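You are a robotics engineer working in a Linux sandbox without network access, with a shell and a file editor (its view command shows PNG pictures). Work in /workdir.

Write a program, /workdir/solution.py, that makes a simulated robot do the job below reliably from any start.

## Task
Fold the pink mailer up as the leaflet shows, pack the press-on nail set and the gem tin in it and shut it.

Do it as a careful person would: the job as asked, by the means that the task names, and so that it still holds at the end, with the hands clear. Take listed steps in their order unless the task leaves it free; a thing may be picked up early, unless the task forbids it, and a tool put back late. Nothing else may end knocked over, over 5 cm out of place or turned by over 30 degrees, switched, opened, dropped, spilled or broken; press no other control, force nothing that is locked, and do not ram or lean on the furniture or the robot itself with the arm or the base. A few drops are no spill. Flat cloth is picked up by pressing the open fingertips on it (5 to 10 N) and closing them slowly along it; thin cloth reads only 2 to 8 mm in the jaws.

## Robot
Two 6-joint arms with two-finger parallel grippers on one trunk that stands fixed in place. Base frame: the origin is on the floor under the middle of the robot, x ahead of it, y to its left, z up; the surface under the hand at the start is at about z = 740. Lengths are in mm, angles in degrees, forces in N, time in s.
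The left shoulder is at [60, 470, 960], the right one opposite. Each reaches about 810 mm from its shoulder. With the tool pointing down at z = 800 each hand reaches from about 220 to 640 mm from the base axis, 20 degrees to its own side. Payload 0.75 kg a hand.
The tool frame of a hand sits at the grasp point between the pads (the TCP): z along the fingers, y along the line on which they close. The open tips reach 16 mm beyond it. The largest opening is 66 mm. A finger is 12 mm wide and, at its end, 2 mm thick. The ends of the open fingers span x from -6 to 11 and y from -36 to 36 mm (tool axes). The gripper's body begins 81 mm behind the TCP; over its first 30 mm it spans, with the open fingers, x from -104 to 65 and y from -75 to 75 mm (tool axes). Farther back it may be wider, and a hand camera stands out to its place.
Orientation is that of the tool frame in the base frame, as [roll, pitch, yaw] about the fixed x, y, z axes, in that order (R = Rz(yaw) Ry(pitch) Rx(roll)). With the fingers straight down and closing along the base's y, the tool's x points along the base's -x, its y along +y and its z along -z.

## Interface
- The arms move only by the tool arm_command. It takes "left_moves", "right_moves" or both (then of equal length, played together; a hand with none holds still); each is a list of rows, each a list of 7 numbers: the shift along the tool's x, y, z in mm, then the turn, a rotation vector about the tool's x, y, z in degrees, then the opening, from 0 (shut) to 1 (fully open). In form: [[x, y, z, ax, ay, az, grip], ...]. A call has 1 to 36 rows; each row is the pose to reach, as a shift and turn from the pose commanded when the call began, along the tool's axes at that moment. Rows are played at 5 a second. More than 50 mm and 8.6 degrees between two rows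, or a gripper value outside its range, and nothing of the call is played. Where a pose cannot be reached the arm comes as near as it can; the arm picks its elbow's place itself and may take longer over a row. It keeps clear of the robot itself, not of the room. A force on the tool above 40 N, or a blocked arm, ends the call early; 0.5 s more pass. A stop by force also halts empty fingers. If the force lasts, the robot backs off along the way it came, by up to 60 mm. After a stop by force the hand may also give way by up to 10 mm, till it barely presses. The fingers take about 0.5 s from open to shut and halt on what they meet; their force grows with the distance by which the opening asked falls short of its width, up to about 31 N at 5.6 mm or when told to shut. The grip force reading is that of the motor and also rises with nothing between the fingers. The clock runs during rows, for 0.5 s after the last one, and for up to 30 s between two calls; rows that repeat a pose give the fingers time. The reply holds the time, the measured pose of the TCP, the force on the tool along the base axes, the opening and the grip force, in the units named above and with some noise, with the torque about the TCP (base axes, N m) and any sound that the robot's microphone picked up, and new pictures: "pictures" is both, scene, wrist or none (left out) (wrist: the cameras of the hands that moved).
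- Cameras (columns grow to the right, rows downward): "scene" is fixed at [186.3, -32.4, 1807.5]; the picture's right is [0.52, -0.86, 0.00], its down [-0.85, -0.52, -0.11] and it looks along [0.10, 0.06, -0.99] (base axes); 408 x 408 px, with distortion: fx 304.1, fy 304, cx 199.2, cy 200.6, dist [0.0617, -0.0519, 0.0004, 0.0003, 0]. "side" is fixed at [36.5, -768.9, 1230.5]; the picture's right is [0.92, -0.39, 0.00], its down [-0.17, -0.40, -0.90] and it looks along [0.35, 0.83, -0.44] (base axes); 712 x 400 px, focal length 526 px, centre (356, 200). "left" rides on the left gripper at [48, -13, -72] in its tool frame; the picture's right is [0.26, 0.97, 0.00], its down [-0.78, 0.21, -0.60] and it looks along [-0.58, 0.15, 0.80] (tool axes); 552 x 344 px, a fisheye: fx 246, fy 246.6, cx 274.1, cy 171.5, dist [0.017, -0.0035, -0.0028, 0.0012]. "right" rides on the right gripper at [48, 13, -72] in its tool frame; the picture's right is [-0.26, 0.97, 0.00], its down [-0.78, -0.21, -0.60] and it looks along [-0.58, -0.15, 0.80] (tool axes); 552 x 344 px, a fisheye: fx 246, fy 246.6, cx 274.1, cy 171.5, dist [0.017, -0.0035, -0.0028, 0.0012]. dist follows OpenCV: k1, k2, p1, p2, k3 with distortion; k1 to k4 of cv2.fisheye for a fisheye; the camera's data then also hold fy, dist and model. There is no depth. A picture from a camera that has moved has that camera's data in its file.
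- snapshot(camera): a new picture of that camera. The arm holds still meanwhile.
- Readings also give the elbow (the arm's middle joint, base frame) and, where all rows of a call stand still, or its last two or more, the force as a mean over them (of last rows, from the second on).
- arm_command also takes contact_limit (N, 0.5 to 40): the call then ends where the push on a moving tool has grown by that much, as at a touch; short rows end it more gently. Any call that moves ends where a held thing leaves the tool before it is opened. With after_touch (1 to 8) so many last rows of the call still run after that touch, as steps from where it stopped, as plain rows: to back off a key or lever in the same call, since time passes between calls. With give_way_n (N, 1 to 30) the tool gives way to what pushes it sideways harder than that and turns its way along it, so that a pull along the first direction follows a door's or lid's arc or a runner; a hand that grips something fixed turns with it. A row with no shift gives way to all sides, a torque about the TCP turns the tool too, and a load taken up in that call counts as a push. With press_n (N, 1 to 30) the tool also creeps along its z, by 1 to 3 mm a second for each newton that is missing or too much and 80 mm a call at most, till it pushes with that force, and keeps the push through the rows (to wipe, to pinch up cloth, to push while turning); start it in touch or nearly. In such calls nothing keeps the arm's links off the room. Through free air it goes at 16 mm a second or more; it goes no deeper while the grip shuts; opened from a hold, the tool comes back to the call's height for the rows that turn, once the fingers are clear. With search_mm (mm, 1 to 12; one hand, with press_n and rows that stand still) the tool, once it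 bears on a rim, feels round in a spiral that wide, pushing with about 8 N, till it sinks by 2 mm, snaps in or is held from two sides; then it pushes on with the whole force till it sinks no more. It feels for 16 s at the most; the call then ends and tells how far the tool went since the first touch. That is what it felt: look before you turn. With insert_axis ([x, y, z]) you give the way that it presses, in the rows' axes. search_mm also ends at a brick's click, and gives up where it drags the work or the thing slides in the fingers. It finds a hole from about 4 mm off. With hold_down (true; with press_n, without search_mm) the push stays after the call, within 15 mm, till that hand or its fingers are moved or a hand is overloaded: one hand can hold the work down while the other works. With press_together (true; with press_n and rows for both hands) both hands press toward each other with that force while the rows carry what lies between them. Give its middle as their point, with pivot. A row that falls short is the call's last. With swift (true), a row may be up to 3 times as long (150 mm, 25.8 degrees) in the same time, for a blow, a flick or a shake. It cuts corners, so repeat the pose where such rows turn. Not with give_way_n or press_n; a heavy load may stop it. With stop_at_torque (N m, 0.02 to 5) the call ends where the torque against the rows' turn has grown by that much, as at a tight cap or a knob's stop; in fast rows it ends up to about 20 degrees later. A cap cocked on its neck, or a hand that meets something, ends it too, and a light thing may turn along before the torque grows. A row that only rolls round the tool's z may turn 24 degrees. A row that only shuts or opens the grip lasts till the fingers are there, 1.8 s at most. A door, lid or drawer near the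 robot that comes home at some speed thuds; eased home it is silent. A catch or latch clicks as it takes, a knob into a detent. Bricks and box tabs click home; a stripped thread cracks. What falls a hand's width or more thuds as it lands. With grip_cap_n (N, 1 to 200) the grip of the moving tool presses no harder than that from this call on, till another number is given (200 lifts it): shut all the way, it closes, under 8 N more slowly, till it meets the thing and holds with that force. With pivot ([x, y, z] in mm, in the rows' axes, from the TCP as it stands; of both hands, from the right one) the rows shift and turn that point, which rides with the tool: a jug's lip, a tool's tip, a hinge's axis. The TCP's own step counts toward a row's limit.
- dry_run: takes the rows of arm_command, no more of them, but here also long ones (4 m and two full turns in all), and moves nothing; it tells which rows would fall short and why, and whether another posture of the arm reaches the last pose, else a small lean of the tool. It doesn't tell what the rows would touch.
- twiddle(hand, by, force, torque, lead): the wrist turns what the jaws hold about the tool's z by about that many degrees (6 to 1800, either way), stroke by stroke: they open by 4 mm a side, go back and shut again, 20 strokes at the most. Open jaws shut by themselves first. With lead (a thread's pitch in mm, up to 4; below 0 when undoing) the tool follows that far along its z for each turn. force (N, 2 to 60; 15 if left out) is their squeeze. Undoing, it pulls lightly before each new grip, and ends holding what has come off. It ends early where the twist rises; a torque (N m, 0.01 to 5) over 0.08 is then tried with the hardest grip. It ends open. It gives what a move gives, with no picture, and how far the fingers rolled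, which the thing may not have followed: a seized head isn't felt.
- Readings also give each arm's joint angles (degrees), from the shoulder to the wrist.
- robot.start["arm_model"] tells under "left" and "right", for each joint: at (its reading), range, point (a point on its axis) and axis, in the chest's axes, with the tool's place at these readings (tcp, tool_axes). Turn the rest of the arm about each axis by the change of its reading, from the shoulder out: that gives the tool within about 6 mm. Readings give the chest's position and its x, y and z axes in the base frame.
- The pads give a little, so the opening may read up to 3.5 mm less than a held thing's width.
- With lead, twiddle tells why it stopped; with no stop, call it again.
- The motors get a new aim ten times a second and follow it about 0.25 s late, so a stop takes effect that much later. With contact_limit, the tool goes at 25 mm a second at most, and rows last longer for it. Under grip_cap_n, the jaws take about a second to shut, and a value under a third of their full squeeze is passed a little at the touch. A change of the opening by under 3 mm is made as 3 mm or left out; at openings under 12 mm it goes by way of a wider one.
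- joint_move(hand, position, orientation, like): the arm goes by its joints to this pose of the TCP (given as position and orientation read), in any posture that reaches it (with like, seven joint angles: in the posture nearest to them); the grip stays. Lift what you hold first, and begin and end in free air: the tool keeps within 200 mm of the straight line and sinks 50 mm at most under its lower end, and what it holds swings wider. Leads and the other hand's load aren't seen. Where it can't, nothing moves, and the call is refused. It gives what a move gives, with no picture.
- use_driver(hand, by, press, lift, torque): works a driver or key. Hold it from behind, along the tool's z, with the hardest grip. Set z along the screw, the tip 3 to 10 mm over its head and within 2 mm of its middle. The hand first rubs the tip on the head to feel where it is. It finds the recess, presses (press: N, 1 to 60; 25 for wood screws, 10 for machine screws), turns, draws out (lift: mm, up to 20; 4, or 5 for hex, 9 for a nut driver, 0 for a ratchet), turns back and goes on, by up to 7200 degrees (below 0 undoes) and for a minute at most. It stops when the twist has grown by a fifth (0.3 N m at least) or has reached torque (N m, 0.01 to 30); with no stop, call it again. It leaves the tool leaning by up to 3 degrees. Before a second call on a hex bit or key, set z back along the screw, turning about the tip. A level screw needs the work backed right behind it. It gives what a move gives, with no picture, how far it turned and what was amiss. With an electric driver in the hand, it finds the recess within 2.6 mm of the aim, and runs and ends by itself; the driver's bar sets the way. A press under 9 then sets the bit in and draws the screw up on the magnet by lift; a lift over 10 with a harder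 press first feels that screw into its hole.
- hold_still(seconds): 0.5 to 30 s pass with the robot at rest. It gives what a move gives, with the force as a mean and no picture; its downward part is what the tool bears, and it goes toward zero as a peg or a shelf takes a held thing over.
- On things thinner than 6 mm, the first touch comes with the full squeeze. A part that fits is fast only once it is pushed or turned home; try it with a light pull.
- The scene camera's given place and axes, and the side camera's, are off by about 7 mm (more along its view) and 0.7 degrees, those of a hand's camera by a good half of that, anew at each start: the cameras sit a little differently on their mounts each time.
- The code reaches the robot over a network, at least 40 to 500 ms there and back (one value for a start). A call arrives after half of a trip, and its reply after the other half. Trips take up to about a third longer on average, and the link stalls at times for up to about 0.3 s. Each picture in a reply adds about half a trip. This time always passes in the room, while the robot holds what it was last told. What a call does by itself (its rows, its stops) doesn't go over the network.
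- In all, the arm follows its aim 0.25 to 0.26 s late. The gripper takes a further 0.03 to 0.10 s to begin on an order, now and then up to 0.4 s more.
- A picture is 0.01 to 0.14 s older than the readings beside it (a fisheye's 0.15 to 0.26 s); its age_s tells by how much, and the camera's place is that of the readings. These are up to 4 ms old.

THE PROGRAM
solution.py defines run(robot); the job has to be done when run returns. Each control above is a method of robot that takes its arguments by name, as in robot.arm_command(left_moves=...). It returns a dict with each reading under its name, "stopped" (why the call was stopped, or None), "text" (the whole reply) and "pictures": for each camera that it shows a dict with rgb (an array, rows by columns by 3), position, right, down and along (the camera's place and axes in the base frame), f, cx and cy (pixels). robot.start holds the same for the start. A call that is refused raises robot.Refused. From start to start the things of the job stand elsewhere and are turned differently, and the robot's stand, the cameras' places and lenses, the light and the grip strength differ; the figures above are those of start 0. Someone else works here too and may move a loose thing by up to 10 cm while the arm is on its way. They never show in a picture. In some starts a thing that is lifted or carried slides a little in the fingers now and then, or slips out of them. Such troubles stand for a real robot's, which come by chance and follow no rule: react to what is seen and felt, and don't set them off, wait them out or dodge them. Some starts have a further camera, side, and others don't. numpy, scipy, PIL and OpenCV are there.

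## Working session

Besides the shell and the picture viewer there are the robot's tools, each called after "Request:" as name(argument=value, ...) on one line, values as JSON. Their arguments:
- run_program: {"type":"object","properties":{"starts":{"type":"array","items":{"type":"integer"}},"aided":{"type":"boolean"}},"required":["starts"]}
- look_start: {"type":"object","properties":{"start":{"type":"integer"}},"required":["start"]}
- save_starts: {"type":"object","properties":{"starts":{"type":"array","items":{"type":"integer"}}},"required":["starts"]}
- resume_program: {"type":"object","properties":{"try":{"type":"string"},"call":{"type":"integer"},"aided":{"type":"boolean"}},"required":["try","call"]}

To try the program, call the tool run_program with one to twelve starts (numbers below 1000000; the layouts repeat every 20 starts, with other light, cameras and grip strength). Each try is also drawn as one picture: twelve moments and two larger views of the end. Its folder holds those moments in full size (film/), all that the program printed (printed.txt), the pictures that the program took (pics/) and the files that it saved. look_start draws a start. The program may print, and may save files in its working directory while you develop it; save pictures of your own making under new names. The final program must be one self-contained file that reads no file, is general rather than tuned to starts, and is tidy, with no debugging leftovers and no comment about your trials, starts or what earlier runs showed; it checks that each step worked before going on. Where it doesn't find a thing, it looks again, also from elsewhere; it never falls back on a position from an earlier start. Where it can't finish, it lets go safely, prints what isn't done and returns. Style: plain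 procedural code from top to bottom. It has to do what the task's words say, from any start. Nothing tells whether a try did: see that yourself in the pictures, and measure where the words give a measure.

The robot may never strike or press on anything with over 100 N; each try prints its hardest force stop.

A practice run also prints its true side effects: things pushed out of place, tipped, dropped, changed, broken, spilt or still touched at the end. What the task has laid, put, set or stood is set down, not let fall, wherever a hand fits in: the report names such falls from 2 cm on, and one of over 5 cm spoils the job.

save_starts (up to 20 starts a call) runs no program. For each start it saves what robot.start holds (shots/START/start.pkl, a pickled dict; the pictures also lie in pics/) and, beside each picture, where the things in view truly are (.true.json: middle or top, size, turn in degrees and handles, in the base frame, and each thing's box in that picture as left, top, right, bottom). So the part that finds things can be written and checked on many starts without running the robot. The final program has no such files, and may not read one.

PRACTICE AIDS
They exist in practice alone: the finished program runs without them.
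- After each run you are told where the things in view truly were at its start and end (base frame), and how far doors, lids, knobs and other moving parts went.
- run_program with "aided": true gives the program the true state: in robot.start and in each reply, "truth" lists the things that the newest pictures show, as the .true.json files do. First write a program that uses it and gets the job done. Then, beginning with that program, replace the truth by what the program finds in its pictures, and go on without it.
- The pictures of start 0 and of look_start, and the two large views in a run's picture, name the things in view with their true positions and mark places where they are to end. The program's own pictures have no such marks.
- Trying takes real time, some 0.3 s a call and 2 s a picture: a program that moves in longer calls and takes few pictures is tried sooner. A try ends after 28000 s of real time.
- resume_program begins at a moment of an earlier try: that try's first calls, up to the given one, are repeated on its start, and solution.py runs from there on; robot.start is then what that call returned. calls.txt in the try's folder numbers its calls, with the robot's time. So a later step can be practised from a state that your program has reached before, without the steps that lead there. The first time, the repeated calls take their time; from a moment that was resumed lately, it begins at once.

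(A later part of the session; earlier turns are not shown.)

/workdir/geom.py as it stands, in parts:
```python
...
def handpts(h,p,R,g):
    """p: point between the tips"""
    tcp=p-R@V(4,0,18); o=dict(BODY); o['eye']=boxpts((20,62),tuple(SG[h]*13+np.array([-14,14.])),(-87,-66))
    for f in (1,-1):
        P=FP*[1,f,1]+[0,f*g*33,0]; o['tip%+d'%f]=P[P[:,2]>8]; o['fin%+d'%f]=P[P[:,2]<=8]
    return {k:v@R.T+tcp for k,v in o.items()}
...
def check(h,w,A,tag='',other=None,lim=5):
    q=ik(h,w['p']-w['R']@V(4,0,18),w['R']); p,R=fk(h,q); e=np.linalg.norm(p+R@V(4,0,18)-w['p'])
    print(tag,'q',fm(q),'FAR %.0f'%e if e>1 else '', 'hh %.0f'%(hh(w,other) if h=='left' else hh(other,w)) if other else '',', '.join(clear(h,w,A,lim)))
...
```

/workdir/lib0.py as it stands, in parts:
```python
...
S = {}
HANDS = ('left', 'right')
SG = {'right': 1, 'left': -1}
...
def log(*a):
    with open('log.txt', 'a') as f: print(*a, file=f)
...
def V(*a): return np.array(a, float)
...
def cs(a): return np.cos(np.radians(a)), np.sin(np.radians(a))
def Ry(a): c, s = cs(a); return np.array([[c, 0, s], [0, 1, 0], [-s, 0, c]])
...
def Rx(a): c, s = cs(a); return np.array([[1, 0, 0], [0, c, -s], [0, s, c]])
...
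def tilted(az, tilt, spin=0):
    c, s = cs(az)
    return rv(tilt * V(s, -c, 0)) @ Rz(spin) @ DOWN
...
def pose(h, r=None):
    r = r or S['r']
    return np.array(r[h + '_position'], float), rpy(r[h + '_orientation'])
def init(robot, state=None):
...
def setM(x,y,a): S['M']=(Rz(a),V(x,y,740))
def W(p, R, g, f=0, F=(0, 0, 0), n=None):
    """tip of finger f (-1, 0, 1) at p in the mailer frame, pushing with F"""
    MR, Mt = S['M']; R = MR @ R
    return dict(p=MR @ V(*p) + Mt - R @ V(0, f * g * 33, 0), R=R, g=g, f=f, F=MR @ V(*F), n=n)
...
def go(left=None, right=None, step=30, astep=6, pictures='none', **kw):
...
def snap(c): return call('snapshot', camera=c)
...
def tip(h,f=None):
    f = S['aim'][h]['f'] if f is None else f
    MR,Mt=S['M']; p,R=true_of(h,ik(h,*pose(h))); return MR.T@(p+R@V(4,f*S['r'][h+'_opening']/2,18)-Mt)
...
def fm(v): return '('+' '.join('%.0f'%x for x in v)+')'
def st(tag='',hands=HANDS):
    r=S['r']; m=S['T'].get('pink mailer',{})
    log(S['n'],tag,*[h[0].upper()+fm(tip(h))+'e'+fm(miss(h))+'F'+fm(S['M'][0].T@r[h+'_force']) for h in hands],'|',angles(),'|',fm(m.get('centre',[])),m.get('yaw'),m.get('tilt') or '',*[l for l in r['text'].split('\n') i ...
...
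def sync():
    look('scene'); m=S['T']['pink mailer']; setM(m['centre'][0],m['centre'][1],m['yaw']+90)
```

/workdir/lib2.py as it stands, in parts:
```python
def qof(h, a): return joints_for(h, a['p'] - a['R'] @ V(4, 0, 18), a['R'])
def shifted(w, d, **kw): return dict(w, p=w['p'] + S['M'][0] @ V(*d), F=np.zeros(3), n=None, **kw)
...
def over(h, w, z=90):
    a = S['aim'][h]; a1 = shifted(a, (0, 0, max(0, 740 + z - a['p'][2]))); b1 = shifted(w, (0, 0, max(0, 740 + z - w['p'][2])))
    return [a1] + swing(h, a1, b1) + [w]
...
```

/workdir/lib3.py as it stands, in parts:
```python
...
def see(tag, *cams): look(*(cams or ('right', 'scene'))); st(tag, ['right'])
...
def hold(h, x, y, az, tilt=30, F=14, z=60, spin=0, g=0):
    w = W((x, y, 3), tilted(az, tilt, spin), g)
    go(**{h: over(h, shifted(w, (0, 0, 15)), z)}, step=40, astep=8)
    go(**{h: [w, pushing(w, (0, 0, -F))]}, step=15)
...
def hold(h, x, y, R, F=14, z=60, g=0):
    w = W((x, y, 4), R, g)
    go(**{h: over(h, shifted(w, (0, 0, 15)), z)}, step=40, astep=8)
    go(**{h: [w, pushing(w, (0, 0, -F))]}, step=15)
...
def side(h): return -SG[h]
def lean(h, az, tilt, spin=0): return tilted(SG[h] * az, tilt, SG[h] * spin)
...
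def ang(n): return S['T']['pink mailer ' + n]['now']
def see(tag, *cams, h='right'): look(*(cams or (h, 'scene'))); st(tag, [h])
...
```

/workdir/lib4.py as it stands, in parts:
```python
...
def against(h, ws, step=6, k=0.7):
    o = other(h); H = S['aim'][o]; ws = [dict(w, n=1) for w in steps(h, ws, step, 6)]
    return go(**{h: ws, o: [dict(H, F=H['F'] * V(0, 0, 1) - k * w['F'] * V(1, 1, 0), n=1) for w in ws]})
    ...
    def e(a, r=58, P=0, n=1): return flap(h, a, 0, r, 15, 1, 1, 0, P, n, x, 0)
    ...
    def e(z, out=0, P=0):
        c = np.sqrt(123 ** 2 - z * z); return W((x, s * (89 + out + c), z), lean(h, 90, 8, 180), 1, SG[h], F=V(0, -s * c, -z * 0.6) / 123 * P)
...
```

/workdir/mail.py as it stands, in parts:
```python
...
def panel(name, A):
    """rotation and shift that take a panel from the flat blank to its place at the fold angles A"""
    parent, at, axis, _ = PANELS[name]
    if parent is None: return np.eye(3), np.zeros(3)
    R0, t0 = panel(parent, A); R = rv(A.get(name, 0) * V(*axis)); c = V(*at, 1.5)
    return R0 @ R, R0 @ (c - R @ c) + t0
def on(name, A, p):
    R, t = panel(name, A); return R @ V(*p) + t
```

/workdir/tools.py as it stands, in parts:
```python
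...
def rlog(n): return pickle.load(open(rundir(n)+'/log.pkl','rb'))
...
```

View /workdir/v/a.png

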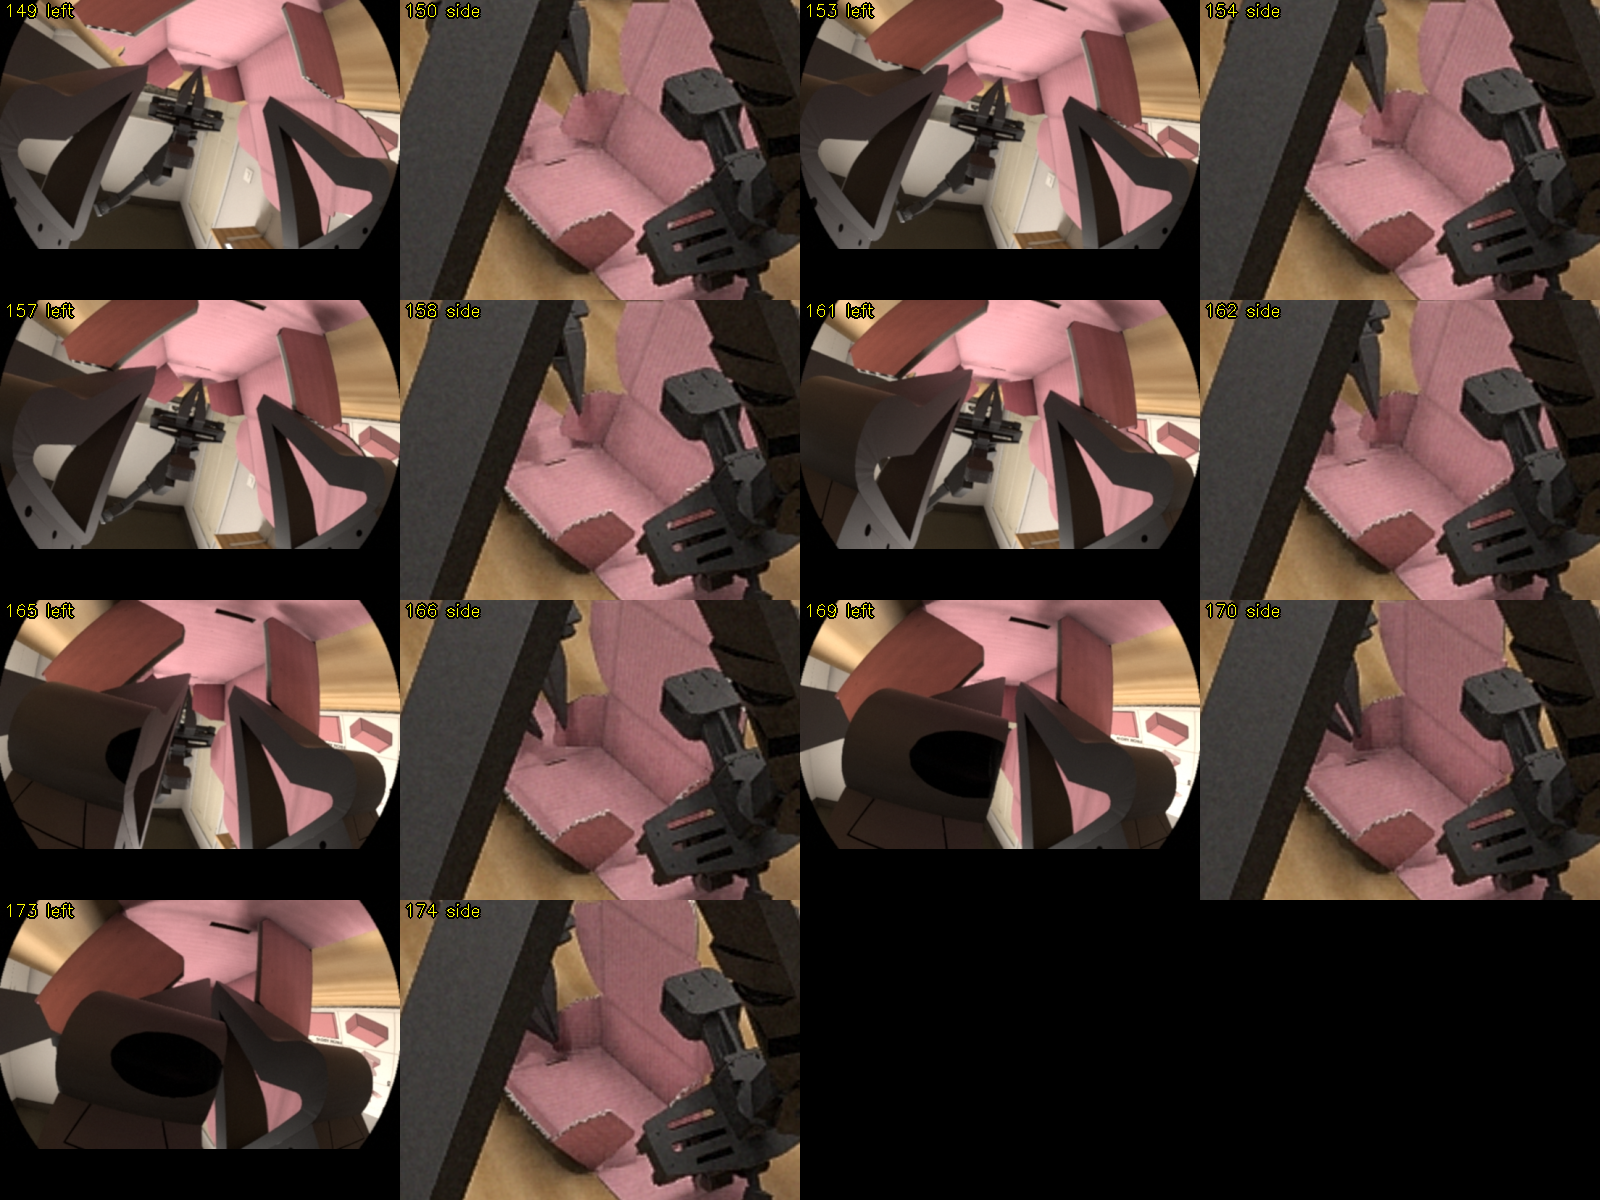

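```bash
cd /workdir && cat > p1.py <<'E'
from geom import *
for f in '234': exec(open('lib%s.py'%f).read())
def stand(h,w):
    H=handpts(h,w['p'],w['R'],w['g']); d={k:np.hypot(np.maximum(P[:,0]-184,0),np.maximum(P[:,2]-833,0)).min() for k,P in H.items()}; k=min(d,key=d.get); return k,round(d[k])
from tools import rlog
for n in (20,27,28,19,17):
  L=rlog(n); out=[]
  for tag,s,r in L:
    for h in HANDS:
        p,R=pose(h,r); out.append((stand(h,dict(p=p+R@V(4,0,18),R=R,g=r[h+'_opening']/66))[::-1],s['n'],h))
  out.sort(); print(n,out[0],out[4],out[12])
setM(370,9,7)
for az in (80,96):
  print([stand('left',W(on(('fear',1),{'front':50},(-77.5,85+r,-21)),lean('left',az,45,90),0)) for r in (70,35)])
for M in ((368,0,0),(365,-20,-8),(372,-30,-10),(380,-30,-15),(375,0,-20)):
  setM(*M); w=W((194.5,-100,1),tilted(160,6,-110+180),1,1); w2=W((194.5,-100,1),tilted(160,6,-110),1,-1)
  print(M,qof('right',w),qof('right',w2),w['R'][:,1],w2['R'][:,1])
E
python p1.py
```

```text
20 ((28, 'eye'), 54, 'right') ((32, 'd405'), 32, 'left') ((33, 'd405'), 13, 'left')
27 ((0, 'rail'), 138, 'left') ((46, 'rail'), 145, 'left') ((61, 'eye'), 137, 'left')
28 ((0, 'rail'), 138, 'left') ((61, 'd405'), 132, 'left') ((67, 'rail'), 145, 'left')
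19 ((28, 'eye'), 58, 'right') ((31, 'd405'), 38, 'left') ((32, 'd405'), 14, 'left')
17 ((0, 'eye'), 81, 'right') ((1, 'rail'), 73, 'right') ((26, 'rail'), 90, 'right')
[('rail', 0), ('rail', 0)]
[('rail', 3), ('rail', 7)]
(368, 0, 0) [ 33.1  79.4  11.2   2.3  95.9 -39.3] [ 32.7  79.4  11.2   2.3  95.9 140.2] [-0.9  0.3  0.1] [ 0.9 -0.3 -0.1]
(365, -20, -8) [ 30.   79.4  11.2   2.6  95.4 -34.5] [ 29.6  79.4  11.2   2.6  95.5 145.1] [-0.9  0.5  0.1] [ 0.9 -0.5 -0.1]
(372, -30, -10) [ 28.5  79.4  11.2   2.6  95.4 -34. ] [ 28.1  79.4  11.2   2.6  95.4 145.6] [-0.9  0.5  0.1] [ 0.9 -0.5 -0.1]
(380, -30, -15) [ 27.2  72.9  24.3   2.9  88.4 -30.9] [ 26.8  68.6  33.1   2.9  84.  148.4] [-0.8  0.6  0.1] [ 0.8 -0.6 -0.1]
(375, 0, -20) [ 29.2  66.   38.4   3.3  80.6 -24.6] [ 28.9  63.3  43.9   3.3  77.9 154.9] [-0.8  0.6  0.1] [ 0.8 -0.6 -0.1]
```

```bash
cd /workdir && cat >> lib4.py <<'E'
def fwall(h, a, r=59.5, P=0, F=0, z=0, y=25):
    Rw, t = panel('front', {'front': a})
    return W(Rw @ V(-51.5 - r, side(h) * y, 1) + t + V(0, 0, z), Ry(-np.interp(a, [50, 140], [5, 12])) @ lean(h, 90, np.interp(a, [50, 100], [0, 10]), -90), np.interp(a, [110, 140], [1, 0.5]), -SG[h], F=Rw @ V(P, 0, F))
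def bwall(h, a, r=0, P=0, F=0, z=0):
    Rw, t = panel('back', {'back': a}); n = V(0.94, 0.34 * side(h), 0); k = np.degrees(np.arctan(0.36 * max(0, cs(a)[0])))
    p = V(193, 104 * side(h), 1) + (n * r if r > 0 else V(r, 0, 0))
    return W(Rw @ p + t + V(0, 0, z), tilted(90 * SG[h], np.interp(a, [30, 90], [0, 15])) @ lean(h, 180 - k, 6, 90 - k), 1, -SG[h], F=Rw @ (V(0, 0, F) - P * n))
E
cat > p1.py <<'E'
from geom import *
for f in '234': exec(open('lib%s.py'%f).read())
h='right'
for M in ((368,0,0),(375,-10,-8),(380,-20,-12)):
  setM(*M); print(M)
  for a,r in ((0,7),(0,0),(30,0)): check(h,bwall(h,a,r),{'back':a},'b%d'%a,lim=3)
hf=W((-17,10,4),Ry(-12)@tilted(-90,25,180),0)
for a,r in ((45,0),(60,-12),(75,-20),(90,-20),(105,-20)): check(h,bwall(h,a,r),{'back':a,'front':77},'b%d'%a,hf,lim=8); check('left',hf,{'back':a,'front':77},'   hold',lim=8)
hf=W((35,12,4),lean('left',90,40,90),0); check('left',hf,{'front':142},'hold',lim=10)
for a,r in ((0,66),(0,59),(40,59),(60,50),(90,44),(120,44),(145,44)): check(h,fwall(h,a,r),{'front':a},'f%d'%a,hf,lim=5)
E
python p1.py
```

```text
(368, 0, 0)
b0 q (36 113 11 -178 119 75) FAR 166  rail/table -124, d405/table -147, motor/table -222, eye/table -110, tip+1/table -16, fin+1/table -93, tip-1/table -8, tip-1/wingR 1, fin-1/table -84
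b0 q (36 114 11 -178 119 75) FAR 163  rail/table -124, d405/table -147, motor/table -222, eye/table -110, tip+1/table -16, fin+1/table -93, tip-1/table -8, tip-1/wingR 0, fin-1/table -84
b30 q (37 110 11 -178 115 71) FAR 112  rail/table -53, d405/table -76, motor/table -151, eye/table -39, fin+1/table -23, tip-1/wingR 0, fin-1/table -13, fin-1/wingR 2
(375, -10, -8)
b0 q (33 115 11 -177 120 70) FAR 143  rail/table -124, d405/table -147, motor/table -222, eye/table -110, tip+1/table -16, fin+1/table -93, tip-1/table -8, tip-1/wingR 1, fin-1/table -84
b0 q (34 115 11 -177 120 69) FAR 140  rail/table -124, d405/table -147, motor/table -222, eye/table -110, tip+1/table -16, fin+1/table -93, tip-1/table -8, tip-1/wingR 0, fin-1/table -84
b30 q (35 111 11 -177 117 66) FAR 89  rail/table -53, d405/table -76, motor/table -151, eye/table -39, fin+1/table -23, tip-1/wingR 0, fin-1/table -13, fin-1/wingR 2
(380, -20, -12)
b0 q (32 115 11 -177 121 68) FAR 130  rail/table -124, d405/table -147, motor/table -222, eye/table -110, tip+1/table -16, fin+1/table -93, tip-1/table -8, tip-1/wingR 1, fin-1/table -84
b0 q (32 116 11 -177 121 67) FAR 127  rail/table -124, d405/table -147, motor/table -222, eye/table -110, tip+1/table -16, fin+1/table -93, tip-1/table -8, tip-1/wingR 0, fin-1/table -84
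b30 q (34 111 11 -177 117 63) FAR 76  rail/table -53, d405/table -76, motor/table -151, eye/table -39, fin+1/table -23, tip-1/wingR 0, fin-1/table -13, fin-1/wingR 2
b45 q (36 109 11 -173 118 60) FAR 56 hh 133 rail/table -23, d405/table -44, motor/table -122, eye/table -12, tip-1/wingR 0, fin-1/lid 7, fin-1/wingR 0
   hold q (53 43 89 27 25 -164)   rail/front 0, rail/fearL 0, tip+1/floor 0, fin+1/front 0, tip-1/floor 0, fin-1/floor 6, fin-1/front 0
b60 q (40 109 11 -170 121 54) FAR 39 hh 100 rail/table -10, rail/floor 7, rail/back 0, rail/bearR 0, d405/table -28, motor/table -110, eye/table -3, tip-1/wingR 0, fin-1/back 0, fin-1/lid 0, fin-1/bearR 0, fin-1/wingR 0
   hold q (53 43 89 27 25 -164)   rail/front 0, rail/fearL 0, tip+1/floor 0, fin+1/front 0, tip-1/floor 0, fin-1/floor 6, fin-1/front 0
b75 q (43 109 11 -167 125 48) FAR 27 hh 72 rail/table -5, rail/floor 6, rail/back 0, rail/bearR 0, rail/outerR 3, d405/table -19, motor/table -104, eye/table -0, tip-1/wingR 0, fin-1/back 0, fin-1/lid 0, fin-1/bearR 0, fin-1/wingR 0
   hold q (53 43 89 27 25 -164)   rail/front 0, rail/fearL 0, tip+1/floor 0, fin+1/front 0, tip-1/floor 0, fin-1/floor 6, fin-1/front 0
b90 q (47 108 11 -164 128 41) FAR 18 hh 51 rail/table -2, rail/floor 6, rail/back 0, rail/bearR 0, rail/outerR 5, d405/table -11, d405/floor 0, d405/back 0, motor/table -99, motor/floor 0, motor/back 2, motor/bearR 2, motor/outerR 2, eye/table 1, tip-1/wingR 0, fin-1/back 5, fin-1/lid 1, fin-1/bearR 5, fin-1/wingR 0
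   hold q (53 43 89 27 25 -164)   rail/front 0, rail/fearL 0, tip+1/floor 0, fin+1/front 0, tip-1/floor 0, fin-1/floor 6, fin-1/front 0
b105 q (50 109 11 -164 130 39) FAR 7 hh 28 rail/table -6, rail/floor 0, rail/back 0, rail/bearR 0, rail/outerR 0, d405/table -15, d405/floor 0, d405/back 0, motor/table -103, motor/floor 0, motor/back 0, motor/bearR 4, motor/outerR 0, eye/table -3, eye/back 7, eye/bearR 0, eye/outerR 0, tip-1/wingR 0, fin-1/lid 7, fin-1/wingR 1
   hold q (53 43 89 27 25 -164)   rail/front 0, rail/fearL 0, eye/lid 1, eye/wingL 2, tip+1/floor 0, fin+1/front 0, tip-1/floor 0, fin-1/floor 6, fin-1/front 0
hold q (42 54 72 52 45 -95)   tip+1/floor 0, tip+1/back 10, fin+1/floor 5, fin+1/back 9, tip-1/floor 0, fin-1/floor 5
f0 q (64 43 83 -6 53 170)  hh 25 tip+1/floor 4, tip+1/front 4
f0 q (64 44 82 -6 53 169)  hh 19 tip+1/floor 4, tip-1/front 0
f40 q (62 40 81 -6 58 167)  hh 12 tip-1/front 0
f60 q (60 39 81 -6 56 165)  hh 9 tip-1/front 0, fin-1/front 3
f90 q (57 37 86 -6 47 163)  hh 17 tip-1/front 0, fin-1/front 0
f120 q (56 37 88 -9 43 163)  hh 7 tip-1/front 0
f145 q (56 38 88 -11 40 165)  hh 9 tip-1/front 0
```

```bash
cd /workdir && cat >> lib4.py <<'E'
def fwall(h, a, r=59.5, P=0, F=0, z=0):
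    Rw, t = panel('front', {'front': a})
    return W(Rw @ V(-51.5 - r, side(h) * np.interp(a, [50, 110], [26, 45]), 1) + t + V(0, 0, z), Ry(-np.interp(a, [50, 140], [5, 10])) @ lean(h, 90, np.interp(a, [40, 110], [0, 22]), -90), np.interp(a, [110, 140], [1, 0.6]), -SG[h], F=Rw @ V(P, -side(h) * 0.15 * P, F))
def bwall(h, a, r=0, P=0, F=0, z=0):
    Rw, t = panel('back', {'back': a}); n = V(0.94, 0.34 * side(h), 0); k = np.degrees(np.arctan(0.36 * max(0, cs(a)[0])))
    p = V(193, 104 * side(h), 1) + (n * r if r > 0 else V(r, 0, 0))
    return W(Rw @ p + t + V(0, 0, z), Rx(SG[h] * np.interp(a, [30, 90], [0, 18])) @ lean(h, 180 - k, 6, 90 - k), 1, -SG[h], F=Rw @ (V(0, 0, F) - P * n))
E
cat > p1.py <<'E'
from geom import *
for f in '234': exec(open('lib%s.py'%f).read())
h='right'
for M in ((368,0,0),(375,-10,-8),(380,-15,-10)):
  setM(*M); print(M)
  for a,r in ((0,7),(30,0)): check(h,bwall(h,a,r),{'back':a},'b%d'%a,lim=3)
hf=W((-25,15,4),Ry(-15)@tilted(-90,22,180),0)
for a,r in ((45,0),(60,-12),(75,-20),(90,-20),(105,-20)): check(h,bwall(h,a,r),{'back':a},'b%d'%a,hf,lim=8)
check('left',hf,{'back':a},'   hold',lim=8)
hf=W((25,-25,4),lean('right',90,30,180),0); check('right',hf,{'front':142,'back':58},'hold',lim=10); h='left'
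for a,r in ((0,66),(0,59),(40,59),(60,50),(90,44),(120,44),(145,44)): check(h,fwall(h,a,r),{'front':a,'back':58},'f%d'%a,hf,lim=5)
E
python p1.py
```

```text
(368, 0, 0)
b0 q (37 79 11 5 93 -33) FAR 16  
b30 q (38 72 11 5 100 -34) FAR 1  tip-1/wingR 0
(375, -10, -8)
b0 q (34 68 34 5 82 -29)   
b30 q (36 56 44 5 83 -29)   tip-1/wingR 0
(380, -15, -10)
b0 q (33 65 39 5 79 -28)   
b30 q (35 54 47 5 82 -28)   tip-1/wingR 0
b45 q (36 44 60 9 76 -32)  hh 131 tip-1/wingR 0
b60 q (37 35 74 12 68 -37)  hh 106 tip-1/wingR 0, fin-1/wingR 2
b75 q (39 29 85 16 60 -44)  hh 89 tip-1/wingR 0, fin-1/wingR 0
b90 q (40 23 95 20 54 -51)  hh 82 tip-1/wingR 0, fin-1/wingR 0
b105 q (44 20 101 20 50 -49)  hh 79 tip-1/wingR 0, fin-1/wingR 2
   hold q (56 41 94 15 20 -150)   tip+1/floor 0, tip-1/floor 0, fin-1/floor 6
hold q (45 41 95 43 25 -161)   eye/lid 8, eye/wingR 5, tip+1/floor 0, fin+1/floor 7, fin+1/front 0, tip-1/floor 1, fin-1/front 4
f0 q (63 43 83 -5 51 146)  hh 15 tip-1/floor 4, tip-1/front 4
f0 q (62 44 82 -5 52 145)  hh 12 tip+1/front 0, tip-1/floor 4
f40 q (61 41 78 -5 57 143)  hh 7 tip+1/front 0
f60 q (58 39 81 0 51 137)  hh 16 tip+1/front 0, fin+1/front 2
f90 q (52 37 87 11 41 124)  hh 22 tip+1/front 0, fin+1/front 0
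f120 q (49 37 90 21 34 111)  hh 34 tip+1/front 0, fin+1/front 3
f145 q (48 39 89 22 32 110)  hh 27 tip+1/front 0
```

```bash
cd /workdir && cat >> lib4.py <<'E'
def drag(x, y, a=0):
    def at(z, F=0): return {h: [W((20, 75 * side(h), z), lean(h, 90, 20), 0, F=(0, 0, -F))] for h in HANDS}
    go(**at(25)); go(**at(3, 4), step=15); setM(x, y, a); go(**at(3, 4), step=8); go(**at(40), step=15); sync(); st('dragged')
def pick_edge(h, e, P, z=60):
    """e(a, out, P, dz): the fingertip at the edge"""
    go(**{h: over(h, e(0, 7, 0, 14), z)}, step=40, astep=8)
    go(**{h: [e(0, 7, 0, -2)]}, step=4); z0 = tip(h)[2] - 1
    against(h, [dict(e(0, 0, P, z0 - 0.5), n=6), dict(e(0, 0, P, z0 + 4.5), n=12)]); return z0
E
cat > e24.py <<'E'
def main(robot):
    init(robot); setM(347,48,8.2)
    drag(382,-18,-11); drag(380,-15,-10)
    go(right=[W((60,-160,60),tilted(90,15),1)])
    hold('left',-25,15,Ry(-15)@tilted(-90,22,180),F=24,z=110); sync(); st('hold'); h='right'
    z0=pick_edge(h,lambda a,out,P,dz: bwall(h,a,out,P,z=dz),6.5); see('edge')
    against(h,[bwall(h,a,0,6.5,z=z0) for a in (3,5,8,12,16,20,25,30,35,40,45)],10); see('b45')
    against(h,[bwall(h,52,-5,3,1),bwall(h,60,-12,0,1),bwall(h,75,-20,0,1),bwall(h,90,-20,0,1),bwall(h,105,-20,0,1)],12); see('b105',h,'scene','side')
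    go(right=[bwall(h,a,-20) for a in (90,75,60)]+[bwall(h,48,25)],step=15); see('rest')
    go(left=[shifted(S['aim']['left'],(0,0,0)),shifted(S['aim']['left'],(-20,60,80))],step=15); sync()
    hold('right',30,-32,lean('right',90,33,180),F=24,z=190); sync(); st('hold'); h='left'
    z0=pick_edge(h,lambda a,out,P,dz: fwall(h,a,59.5+out,P,z=dz),11,90); see('edge',h=h)
    against(h,[fwall(h,a,59.5,11,z=z0) for a in (6,9,12,16,20,25,30,35,40,45,50)],10); see('f50',h=h)
    if ang('front wall')<20: return
    against(h,[fwall(h,56,56,5,3),fwall(h,62,50,0,3),fwall(h,75,45,0,3.5),fwall(h,90,44,0,3.5)],6); see('f90',h=h)
    against(h,[fwall(h,a,44,0,3.5) for a in range(100,147,8)]+[fwall(h,146,44,0,4)],6); see('f146',h,'scene','side',h=h)
    go(left=[fwall(h,a,44) for a in range(136,60,-10)]+[fwall(h,62,80)],step=15); see('rest',h=h)
E
./mk e24.py
```

```text
(no output)
```

Request:
run_program(starts=[18], aided=true)

```text
start 18: the program ran to its end; ended at 89 s after 43 calls; force stops 1, the hardest at 48 N; side effects: order box is still touched; picture: runs/029_start18/film.png
truly, at the start (base frame, mm): pink mailer middle [347.0, 48.0, 741.0], turned -82.0 degrees; press-on nail set middle [299.0, -318.0, 748.0], turned -120.0 degrees; pink mailer inside top [351.0, 49.0, 743.0], turned -82.0 degrees; gem tin middle [313.0, 308.0, 748.0], turned -62.0 degrees; pink mailer right inner wall middle [373.0, -133.0, 741.0], turned to -0.0 degrees (shut 90.0, open 0.0); pink mailer right wall top middle [369.0, -101.0, 741.0], turned to -0.0 degrees (shut 90.0, open 0.0); pink mailer right outer wall middle [364.0, -69.0, 741.0], turned to -0.0 degrees (shut 90.0, open 0.0); pink mailer right front ear middle [284.0, -70.0, 741.0], turned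 to -0.0 degrees (shut 90.0, open 0.0); pink mailer right back ear middle [441.0, -47.0, 741.0], turned to 0.0 degrees (shut 90.0, open 0.0); pink mailer left wall top middle [325.0, 197.0, 741.0], turned to -0.0 degrees (shut 90.0, open 0.0); pink mailer left inner wall middle [321.0, 229.0, 741.0], turned to -0.0 degrees (shut 90.0, open 0.0); pink mailer left outer wall middle [330.0, 165.0, 741.0], turned to -0.0 degrees (shut 90.0, open 0.0); pink mailer left back ear middle [410.0, 166.0, 741.0], turned to 0.0 degrees (shut 90.0, open 0.0); pink mailer right lid wing middle [520.0, -26.0, 741.0], turned to 0.0 degrees (shut 90.0, open 0.0); pink mailer left front ear middle [253.0, 143.0, 741.0], turned to -0.0 degrees (shut 90.0, open 0.0); pink mailer left lid wing middle [492.0, 169.0, 741.0], turned to 0.0 degrees (shut 90.0, open 0.0)
truly, at the end (base frame, mm): pink mailer middle [381.0, -14.0, 741.0], turned -96.0 degrees; press-on nail set middle [299.0, -318.0, 748.0], turned -120.0 degrees; pink mailer inside top [385.0, -14.0, 743.0], turned -96.0 degrees; gem tin middle [313.0, 308.0, 748.0], turned -62.0 degrees; pink mailer back wall middle [462.0, -23.0, 742.0], turned to 0.0 degrees (shut 90.0, open 0.0); pink mailer front wall middle [301.0, -5.0, 742.0], turned to 0.1 degrees (shut 90.0, open 0.0); pink mailer right outer wall middle [368.0, -131.0, 742.0], turned to 0.0 degrees (shut 90.0, open 0.0); pink mailer right back ear middle [448.0, -129.0, 742.0], turned to 0.0 degrees (shut 90.0, open 0.0); pink mailer left front ear middle [314.0, 102.0, 742.0], turned to 0.0 degrees (shut 90.0, open 0.0); pink mailer left outer wall middle [394.0, 103.0, 742.0], turned to 0.0 degrees (shut 90.0, open 0.0); pink mailer right wall top middle [364.0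, -164.0, 742.0], turned to -0.0 degrees (shut 90.0, open 0.0); pink mailer right front ear middle [290.0, -112.0, 742.0], turned to 0.0 degrees (shut 90.0, open 0.0); pink mailer left wall top middle [398.0, 136.0, 742.0], turned to -0.0 degrees (shut 90.0, open 0.0); pink mailer lid middle [540.0, -32.0, 742.0], turned to 0.0 degrees (shut 90.0, open 0.0); pink mailer right inner wall middle [360.0, -195.0, 742.0], turned to -0.0 degrees (shut 90.0, open 0.0); pink mailer right lid wing middle [530.0, -130.0, 742.0], turned to 0.0 degrees (shut 90.0, open 0.0)
truly, parts that move: pink mailer right inner wall turns from 90 (shut) to 0 (open) degrees: -0 at the start, -0 to -0 on the way, -0 at the end; pink mailer right wall top turns from 90 (shut) to 0 (open) degrees: -0 at the start, -0 to -0 on the way, -0 at the end; pink mailer right outer wall turns from 90 (shut) to 0 (open) degrees: -0 at the start, -0 to -0 on the way, 0 at the end; pink mailer right front ear turns from 90 (shut) to 0 (open) degrees: -0 at the start, -0 to -0 on the way, 0 at the end; pink mailer right back ear turns from 90 (shut) to 0 (open) degrees: 0 at the start, 0 to 0 on the way, 0 at the end; pink mailer left wall top turns from 90 (shut) to 0 (open) degrees: -0 at the start, -0 to -0 on the way, -0 at the end; pink mailer left inner wall turns from 90 (shut) to 0 (open) degrees: -0 at the start, -0 to -0 on the way, -0 at the end; pink mailer left outer wall turns from 90 (shut) to 0 (open) degrees: -0 at the start, -0 to -0 on the way, 0 at the end
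```

```bash
cd /workdir && cat runs/029*/log.txt | cut -c1-170
```

```text
5 dragged L(37 61 36)e(-0 1 -4)F(5 -5 -5) R(14 -91 38)e(-1 -2 -2)F(4 5 -5) |  | (376 -6 742) -93.0 
10 dragged L(26 75 37)e(-0 1 -3)F(1 -3 -6) R(14 -82 36)e(-2 -5 -4)F(1 1 -5) |  | (379 -15 742) -96.0 
14 hold L(-26 18 5)e(-1 3 1)F(-2 2 28) R(57 -161 58)e(-3 -1 -2)F(5 4 -4) |  | (379 -15 741) -96.0 
WARN 14 right [ 34.5  68.7  20.9   4.   95.  -25.2]
STOPPED 15  ['right hand row 15 (row 15: joint 2 at its end (1 is at the shoulder); short by 22.0 mm and 0.0 degrees)']
WARN 15 right [ 34.6  73.5  15.    2.7  98.9 -31.7]
STOPPED 16  ['right hand row 11 (row 11: joint 2 at its end (1 is at the shoulder); short by 5.0 mm and 0.0 degrees)']
WARN 16 right [ 34.9  71.2  23.3   2.5  89.9 -32.7]
STOPPED 17  ['right hand row 3 (row 3: joint 2 at its end (1 is at the shoulder); short by 5.0 mm and 1.0 degrees)']
19 edge R(187 -100 18)e(0 0 0)F(-7 -5 2) |  | (379 -15 741) -96.0 
WARN 19 right [ 35.6  71.8  21.6   2.5  91.6 -32.4]
STOPPED 20  ['right hand row 2 (row 2: joint 2 at its end (1 is at the shoulder); short by 5.0 mm and 1.0 degrees)']
22 b45 R(178 -96 17)e(0 0 0)F(-7 -7 1) |  | (379 -15 741) -96.0 
STOPPED 23 stopped in row 3 (left hand): the force on the tool passed its limit at 48 N (the readings []
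26 b105 R(168 -95 21)e(0 0 0)F(-14 -12 2) |  | (380 -16 741) -96.0 
29 rest R(164 -117 122)e(2 -4 -2)F(-13 -11 -1) |  | (380 -16 741) -96.0 
WARN 31 right [  42.8   40.9   93.5   46.5   31.5 -173.7]
WARN 32 right [  42.8   42.9   93.1   49.    30.4 -176.6]
34 hold L(-48 79 84)e(-2 3 -1)F(3 -6 -5) R(32 -34 4)e(3 -1 0)F(-2 -6 31) |  | (380 -14 741) -96.0 
WARN 34 right [  42.8   42.9   93.1   49.    30.4 -176.6]
WARN 36 right [  42.8   42.9   93.1   49.    30.4 -176.6]
WARN 37 right [  42.8   42.9   93.1   49.    30.4 -176.6]
40 edge L(-109 27 2)e(2 1 -3)F(-9 -3 -3) |  | (381 -14 741) -96.0 
WARN 40 right [  42.8   42.9   93.1   49.    30.4 -176.6]
43 f50 L(-75 36 36)e(15 11 -9)F(6 -10 -5) |  | (381 -14 741) -96.0 
```

```bash
cd /workdir && cat > e25.py <<'E'
def main(robot):
    init(robot,(29,34)); h='left'; sync()
    for t,P,y in ((5,11,26),(5,17,26),(1,14,26),(12,14,26),(5,22,22)):
        def e(z,out=0,P=0): return W((-111-out+z*z/120,y,z),Ry(-t)@lean(h,90,0,-90),1,1,F=(P,0,0))
        go(**{h: over(h, e(15,7), 30)}, step=40, astep=8)
        go(**{h: [e(-1,7)]}, step=4); z0=tip(h)[2]; out=[]
        against(h,[dict(e(z0-0.5,0,P),n=7)],k=0.5); out.append((tip(h),S['r']['left_force']))
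        for z in (3,6,9,13):
            against(h,[dict(e(z0+z,0,P),n=5)],k=0.5); snap('left'); out.append((tip(h),S['r']['left_force'],ang('front wall')))
        log(t,P,'z0 %.1f'%z0,S['n'],S['T']['pink mailer']['centre'],S['T']['pink mailer']['yaw'])
        for o in out: log('   ',o[0],fm(o[1]),*o[2:])
        against(h,[e(15),e(15,12)]); sync()
E
./mk e25.py
```

```text
(no output)
```

Request:
resume_program(try="029_start18", call=34, aided=true)

```text
start 18: the program ran to its end; ended at 173 s after 67 calls; force stops 2, the hardest at 48 N; side effects: order box is still touched; picture: runs/030_start18/film.png
truly, at the start (base frame, mm): pink mailer middle [347.0, 48.0, 741.0], turned -82.0 degrees; press-on nail set middle [299.0, -318.0, 748.0], turned -120.0 degrees; pink mailer inside top [351.0, 49.0, 743.0], turned -82.0 degrees; gem tin middle [313.0, 308.0, 748.0], turned -62.0 degrees; pink mailer right inner wall middle [373.0, -133.0, 741.0], turned to -0.0 degrees (shut 90.0, open 0.0); pink mailer right wall top middle [369.0, -101.0, 741.0], turned to -0.0 degrees (shut 90.0, open 0.0); pink mailer right outer wall middle [364.0, -69.0, 741.0], turned to -0.0 degrees (shut 90.0, open 0.0); pink mailer right front ear middle [284.0, -70.0, 741.0], turned to -0.0 degrees (shut 90.0, open 0.0); pink mailer right back ear middle [441.0, -47.0, 741.0], turned to 0.0 degrees (shut 90.0, open 0.0); pink mailer left wall top middle [325.0, 197.0, 741.0], turned to -0.0 degrees (shut 90.0, open 0.0); pink mailer left inner wall middle [321.0, 229.0, 741.0], turned to -0.0 degrees (shut 90.0, open 0.0); pink mailer left outer wall middle [330.0, 165.0, 741.0], turned to -0.0 degrees (shut 90.0, open 0.0); pink mailer left back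 ear middle [410.0, 166.0, 741.0], turned to 0.0 degrees (shut 90.0, open 0.0); pink mailer right lid wing middle [520.0, -26.0, 741.0], turned to 0.0 degrees (shut 90.0, open 0.0); pink mailer left front ear middle [253.0, 143.0, 741.0], turned to -0.0 degrees (shut 90.0, open 0.0); pink mailer left lid wing middle [492.0, 169.0, 741.0], turned to 0.0 degrees (shut 90.0, open 0.0)
truly, at the end (base frame, mm): pink mailer middle [410.0, -14.0, 742.0], turned -109.0 degrees; press-on nail set middle [299.0, -318.0, 748.0], turned -120.0 degrees; pink mailer inside top [414.0, -15.0, 743.0], turned -109.0 degrees; gem tin middle [313.0, 308.0, 748.0], turned -62.0 degrees; pink mailer front wall middle [334.0, 12.0, 742.0], turned to 0.6 degrees (shut 90.0, open 0.0); pink mailer right outer wall middle [372.0, -126.0, 742.0], turned to 0.0 degrees (shut 90.0, open 0.0); pink mailer back wall middle [487.0, -40.0, 742.0], turned to -0.0 degrees (shut 90.0, open 0.0); pink mailer right back ear middle [451.0, -141.0, 742.0], turned to 0.0 degrees (shut 90.0, open 0.0); pink mailer right wall top middle [362.0, -157.0, 742.0], turned to 0.0 degrees (shut 90.0, open 0.0); pink mailer right front ear middle [300.0, -90.0, 742.0], turned to 0.0 degrees (shut 90.0, open 0.0); pink mailer left front ear middle [369.0, 113.0, 742.0], turned to 0.0 degrees (shut 90.0, open 0.0); pink mailer right inner wall middle [352.0, -187.0, 742.0], turned to 0.0 degrees (shut 90.0, open 0.0); pink mailer lid middle [562.0, -65.0, 742.0], turned to -0.0 degrees (shut 90.0, open 0.0); pink mailer right lid wing middle [531.0, -159.0, 742.0], turned to 0.0 degrees (shut 90.0, open 0.0); pink mailer left outer wall middle [448.0, 98.0, 742.0], turned to 0.0 degrees (shut 90.0, open 0.0); pink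 mailer left back ear middle [520.0, 63.0, 742.0], turned to 0.0 degrees (shut 90.0, open 0.0)
truly, parts that move: pink mailer right inner wall turns from 90 (shut) to 0 (open) degrees: -0 at the start, -0 to -0 on the way, 0 at the end; pink mailer right wall top turns from 90 (shut) to 0 (open) degrees: -0 at the start, -0 to -0 on the way, 0 at the end; pink mailer right outer wall turns from 90 (shut) to 0 (open) degrees: -0 at the start, -0 to -0 on the way, 0 at the end; pink mailer right front ear turns from 90 (shut) to 0 (open) degrees: -0 at the start, -0 to -0 on the way, 0 at the end; pink mailer right back ear turns from 90 (shut) to 0 (open) degrees: 0 at the start, 0 to 0 on the way, 0 at the end; pink mailer left wall top turns from 90 (shut) to 0 (open) degrees: -0 at the start, -0 to -0 on the way, -0 at the end; pink mailer left inner wall turns from 90 (shut) to 0 (open) degrees: -0 at the start, -0 to -0 on the way, -0 at the end; pink mailer left outer wall turns from 90 (shut) to 0 (open) degrees: -0 at the start, -0 to 0.3 on the way, 0 at the end
```

```bash
cd /workdir && cat runs/030*/log.txt | grep -v WARN | cut -c1-170
```

```text
5 11 z0 -0.0 47 [381.0, -14.0, 741.0] -97.0
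    [-109.1   27.1    0.9] (-18 14 7)
    [-109.1   27.3    1.8] (-12 6 -1) 0.9
    [-109.    27.7    2.8] (-11 3 -5) 2.2
    [-108.7   27.8    4.2] (-8 -5 -7) 3.3
    [-108.3   27.9    8. ] (-9 1 -8) 7.0
5 17 z0 0.4 60 [386.0, -14.0, 741.0] -99.0
    [-106.4   29.7    0.6] (-23 16 5)
    [-105.8   29.9    1.5] (-20 13 -1) 1.1
    [-105.3   30.6    3.3] (-15 3 -6) 2.5
    [-105.1   31.     3.8] (-15 2 -7) 3.3
    [-104.4   31.1    7. ] (-11 -5 -9) 6.2
1 14 z0 1.5 73 [387.0, -14.0, 741.0] -99.0
    [-110.5   28.2    2.2] (-22 20 7)
    [-110.4   28.2    2.7] (-19 14 0) 1.0
    [-110.    28.5    3.8] (-13 3 -4) 2.4
    [-109.5   28.9    4.9] (-15 6 -6) 3.3
    [-109.4   29.     6.4] (-14 4 -8) 4.7
12 14 z0 0.3 86 [388.0, -14.0, 741.0] -100.0
    [-109.4   29.2    0.9] (-21 18 7)
    [-109.1   29.4    1.5] (-14 4 -1) 0.7
    [-108.8   29.6    1.8] (-12 3 -5) 1.3
    [-108.7   29.8    3.3] (-12 0 -8) 3.0
    [-108.1   30.3    6.4] (-13 4 -8) 5.9
STOPPED 91 stopped in row 7 (right hand): the force on the tool passed its limit at 40 N (the reading []
5 22 z0 1.1 99 [404.0, -13.0, 741.0] -109.0
    [-98.9  29.9   0.4] (6 -5 2)
    [-66.8  40.7   8.2] (0 -1 -5) 0.6
    [-62.   35.6  17.5] (7 -11 -5) 0.6
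    [-62.4  36.5  20.6] (4 -6 -6) 0.6
    [-62.2  36.6  23.8] (4 -6 -6) 0.6
```

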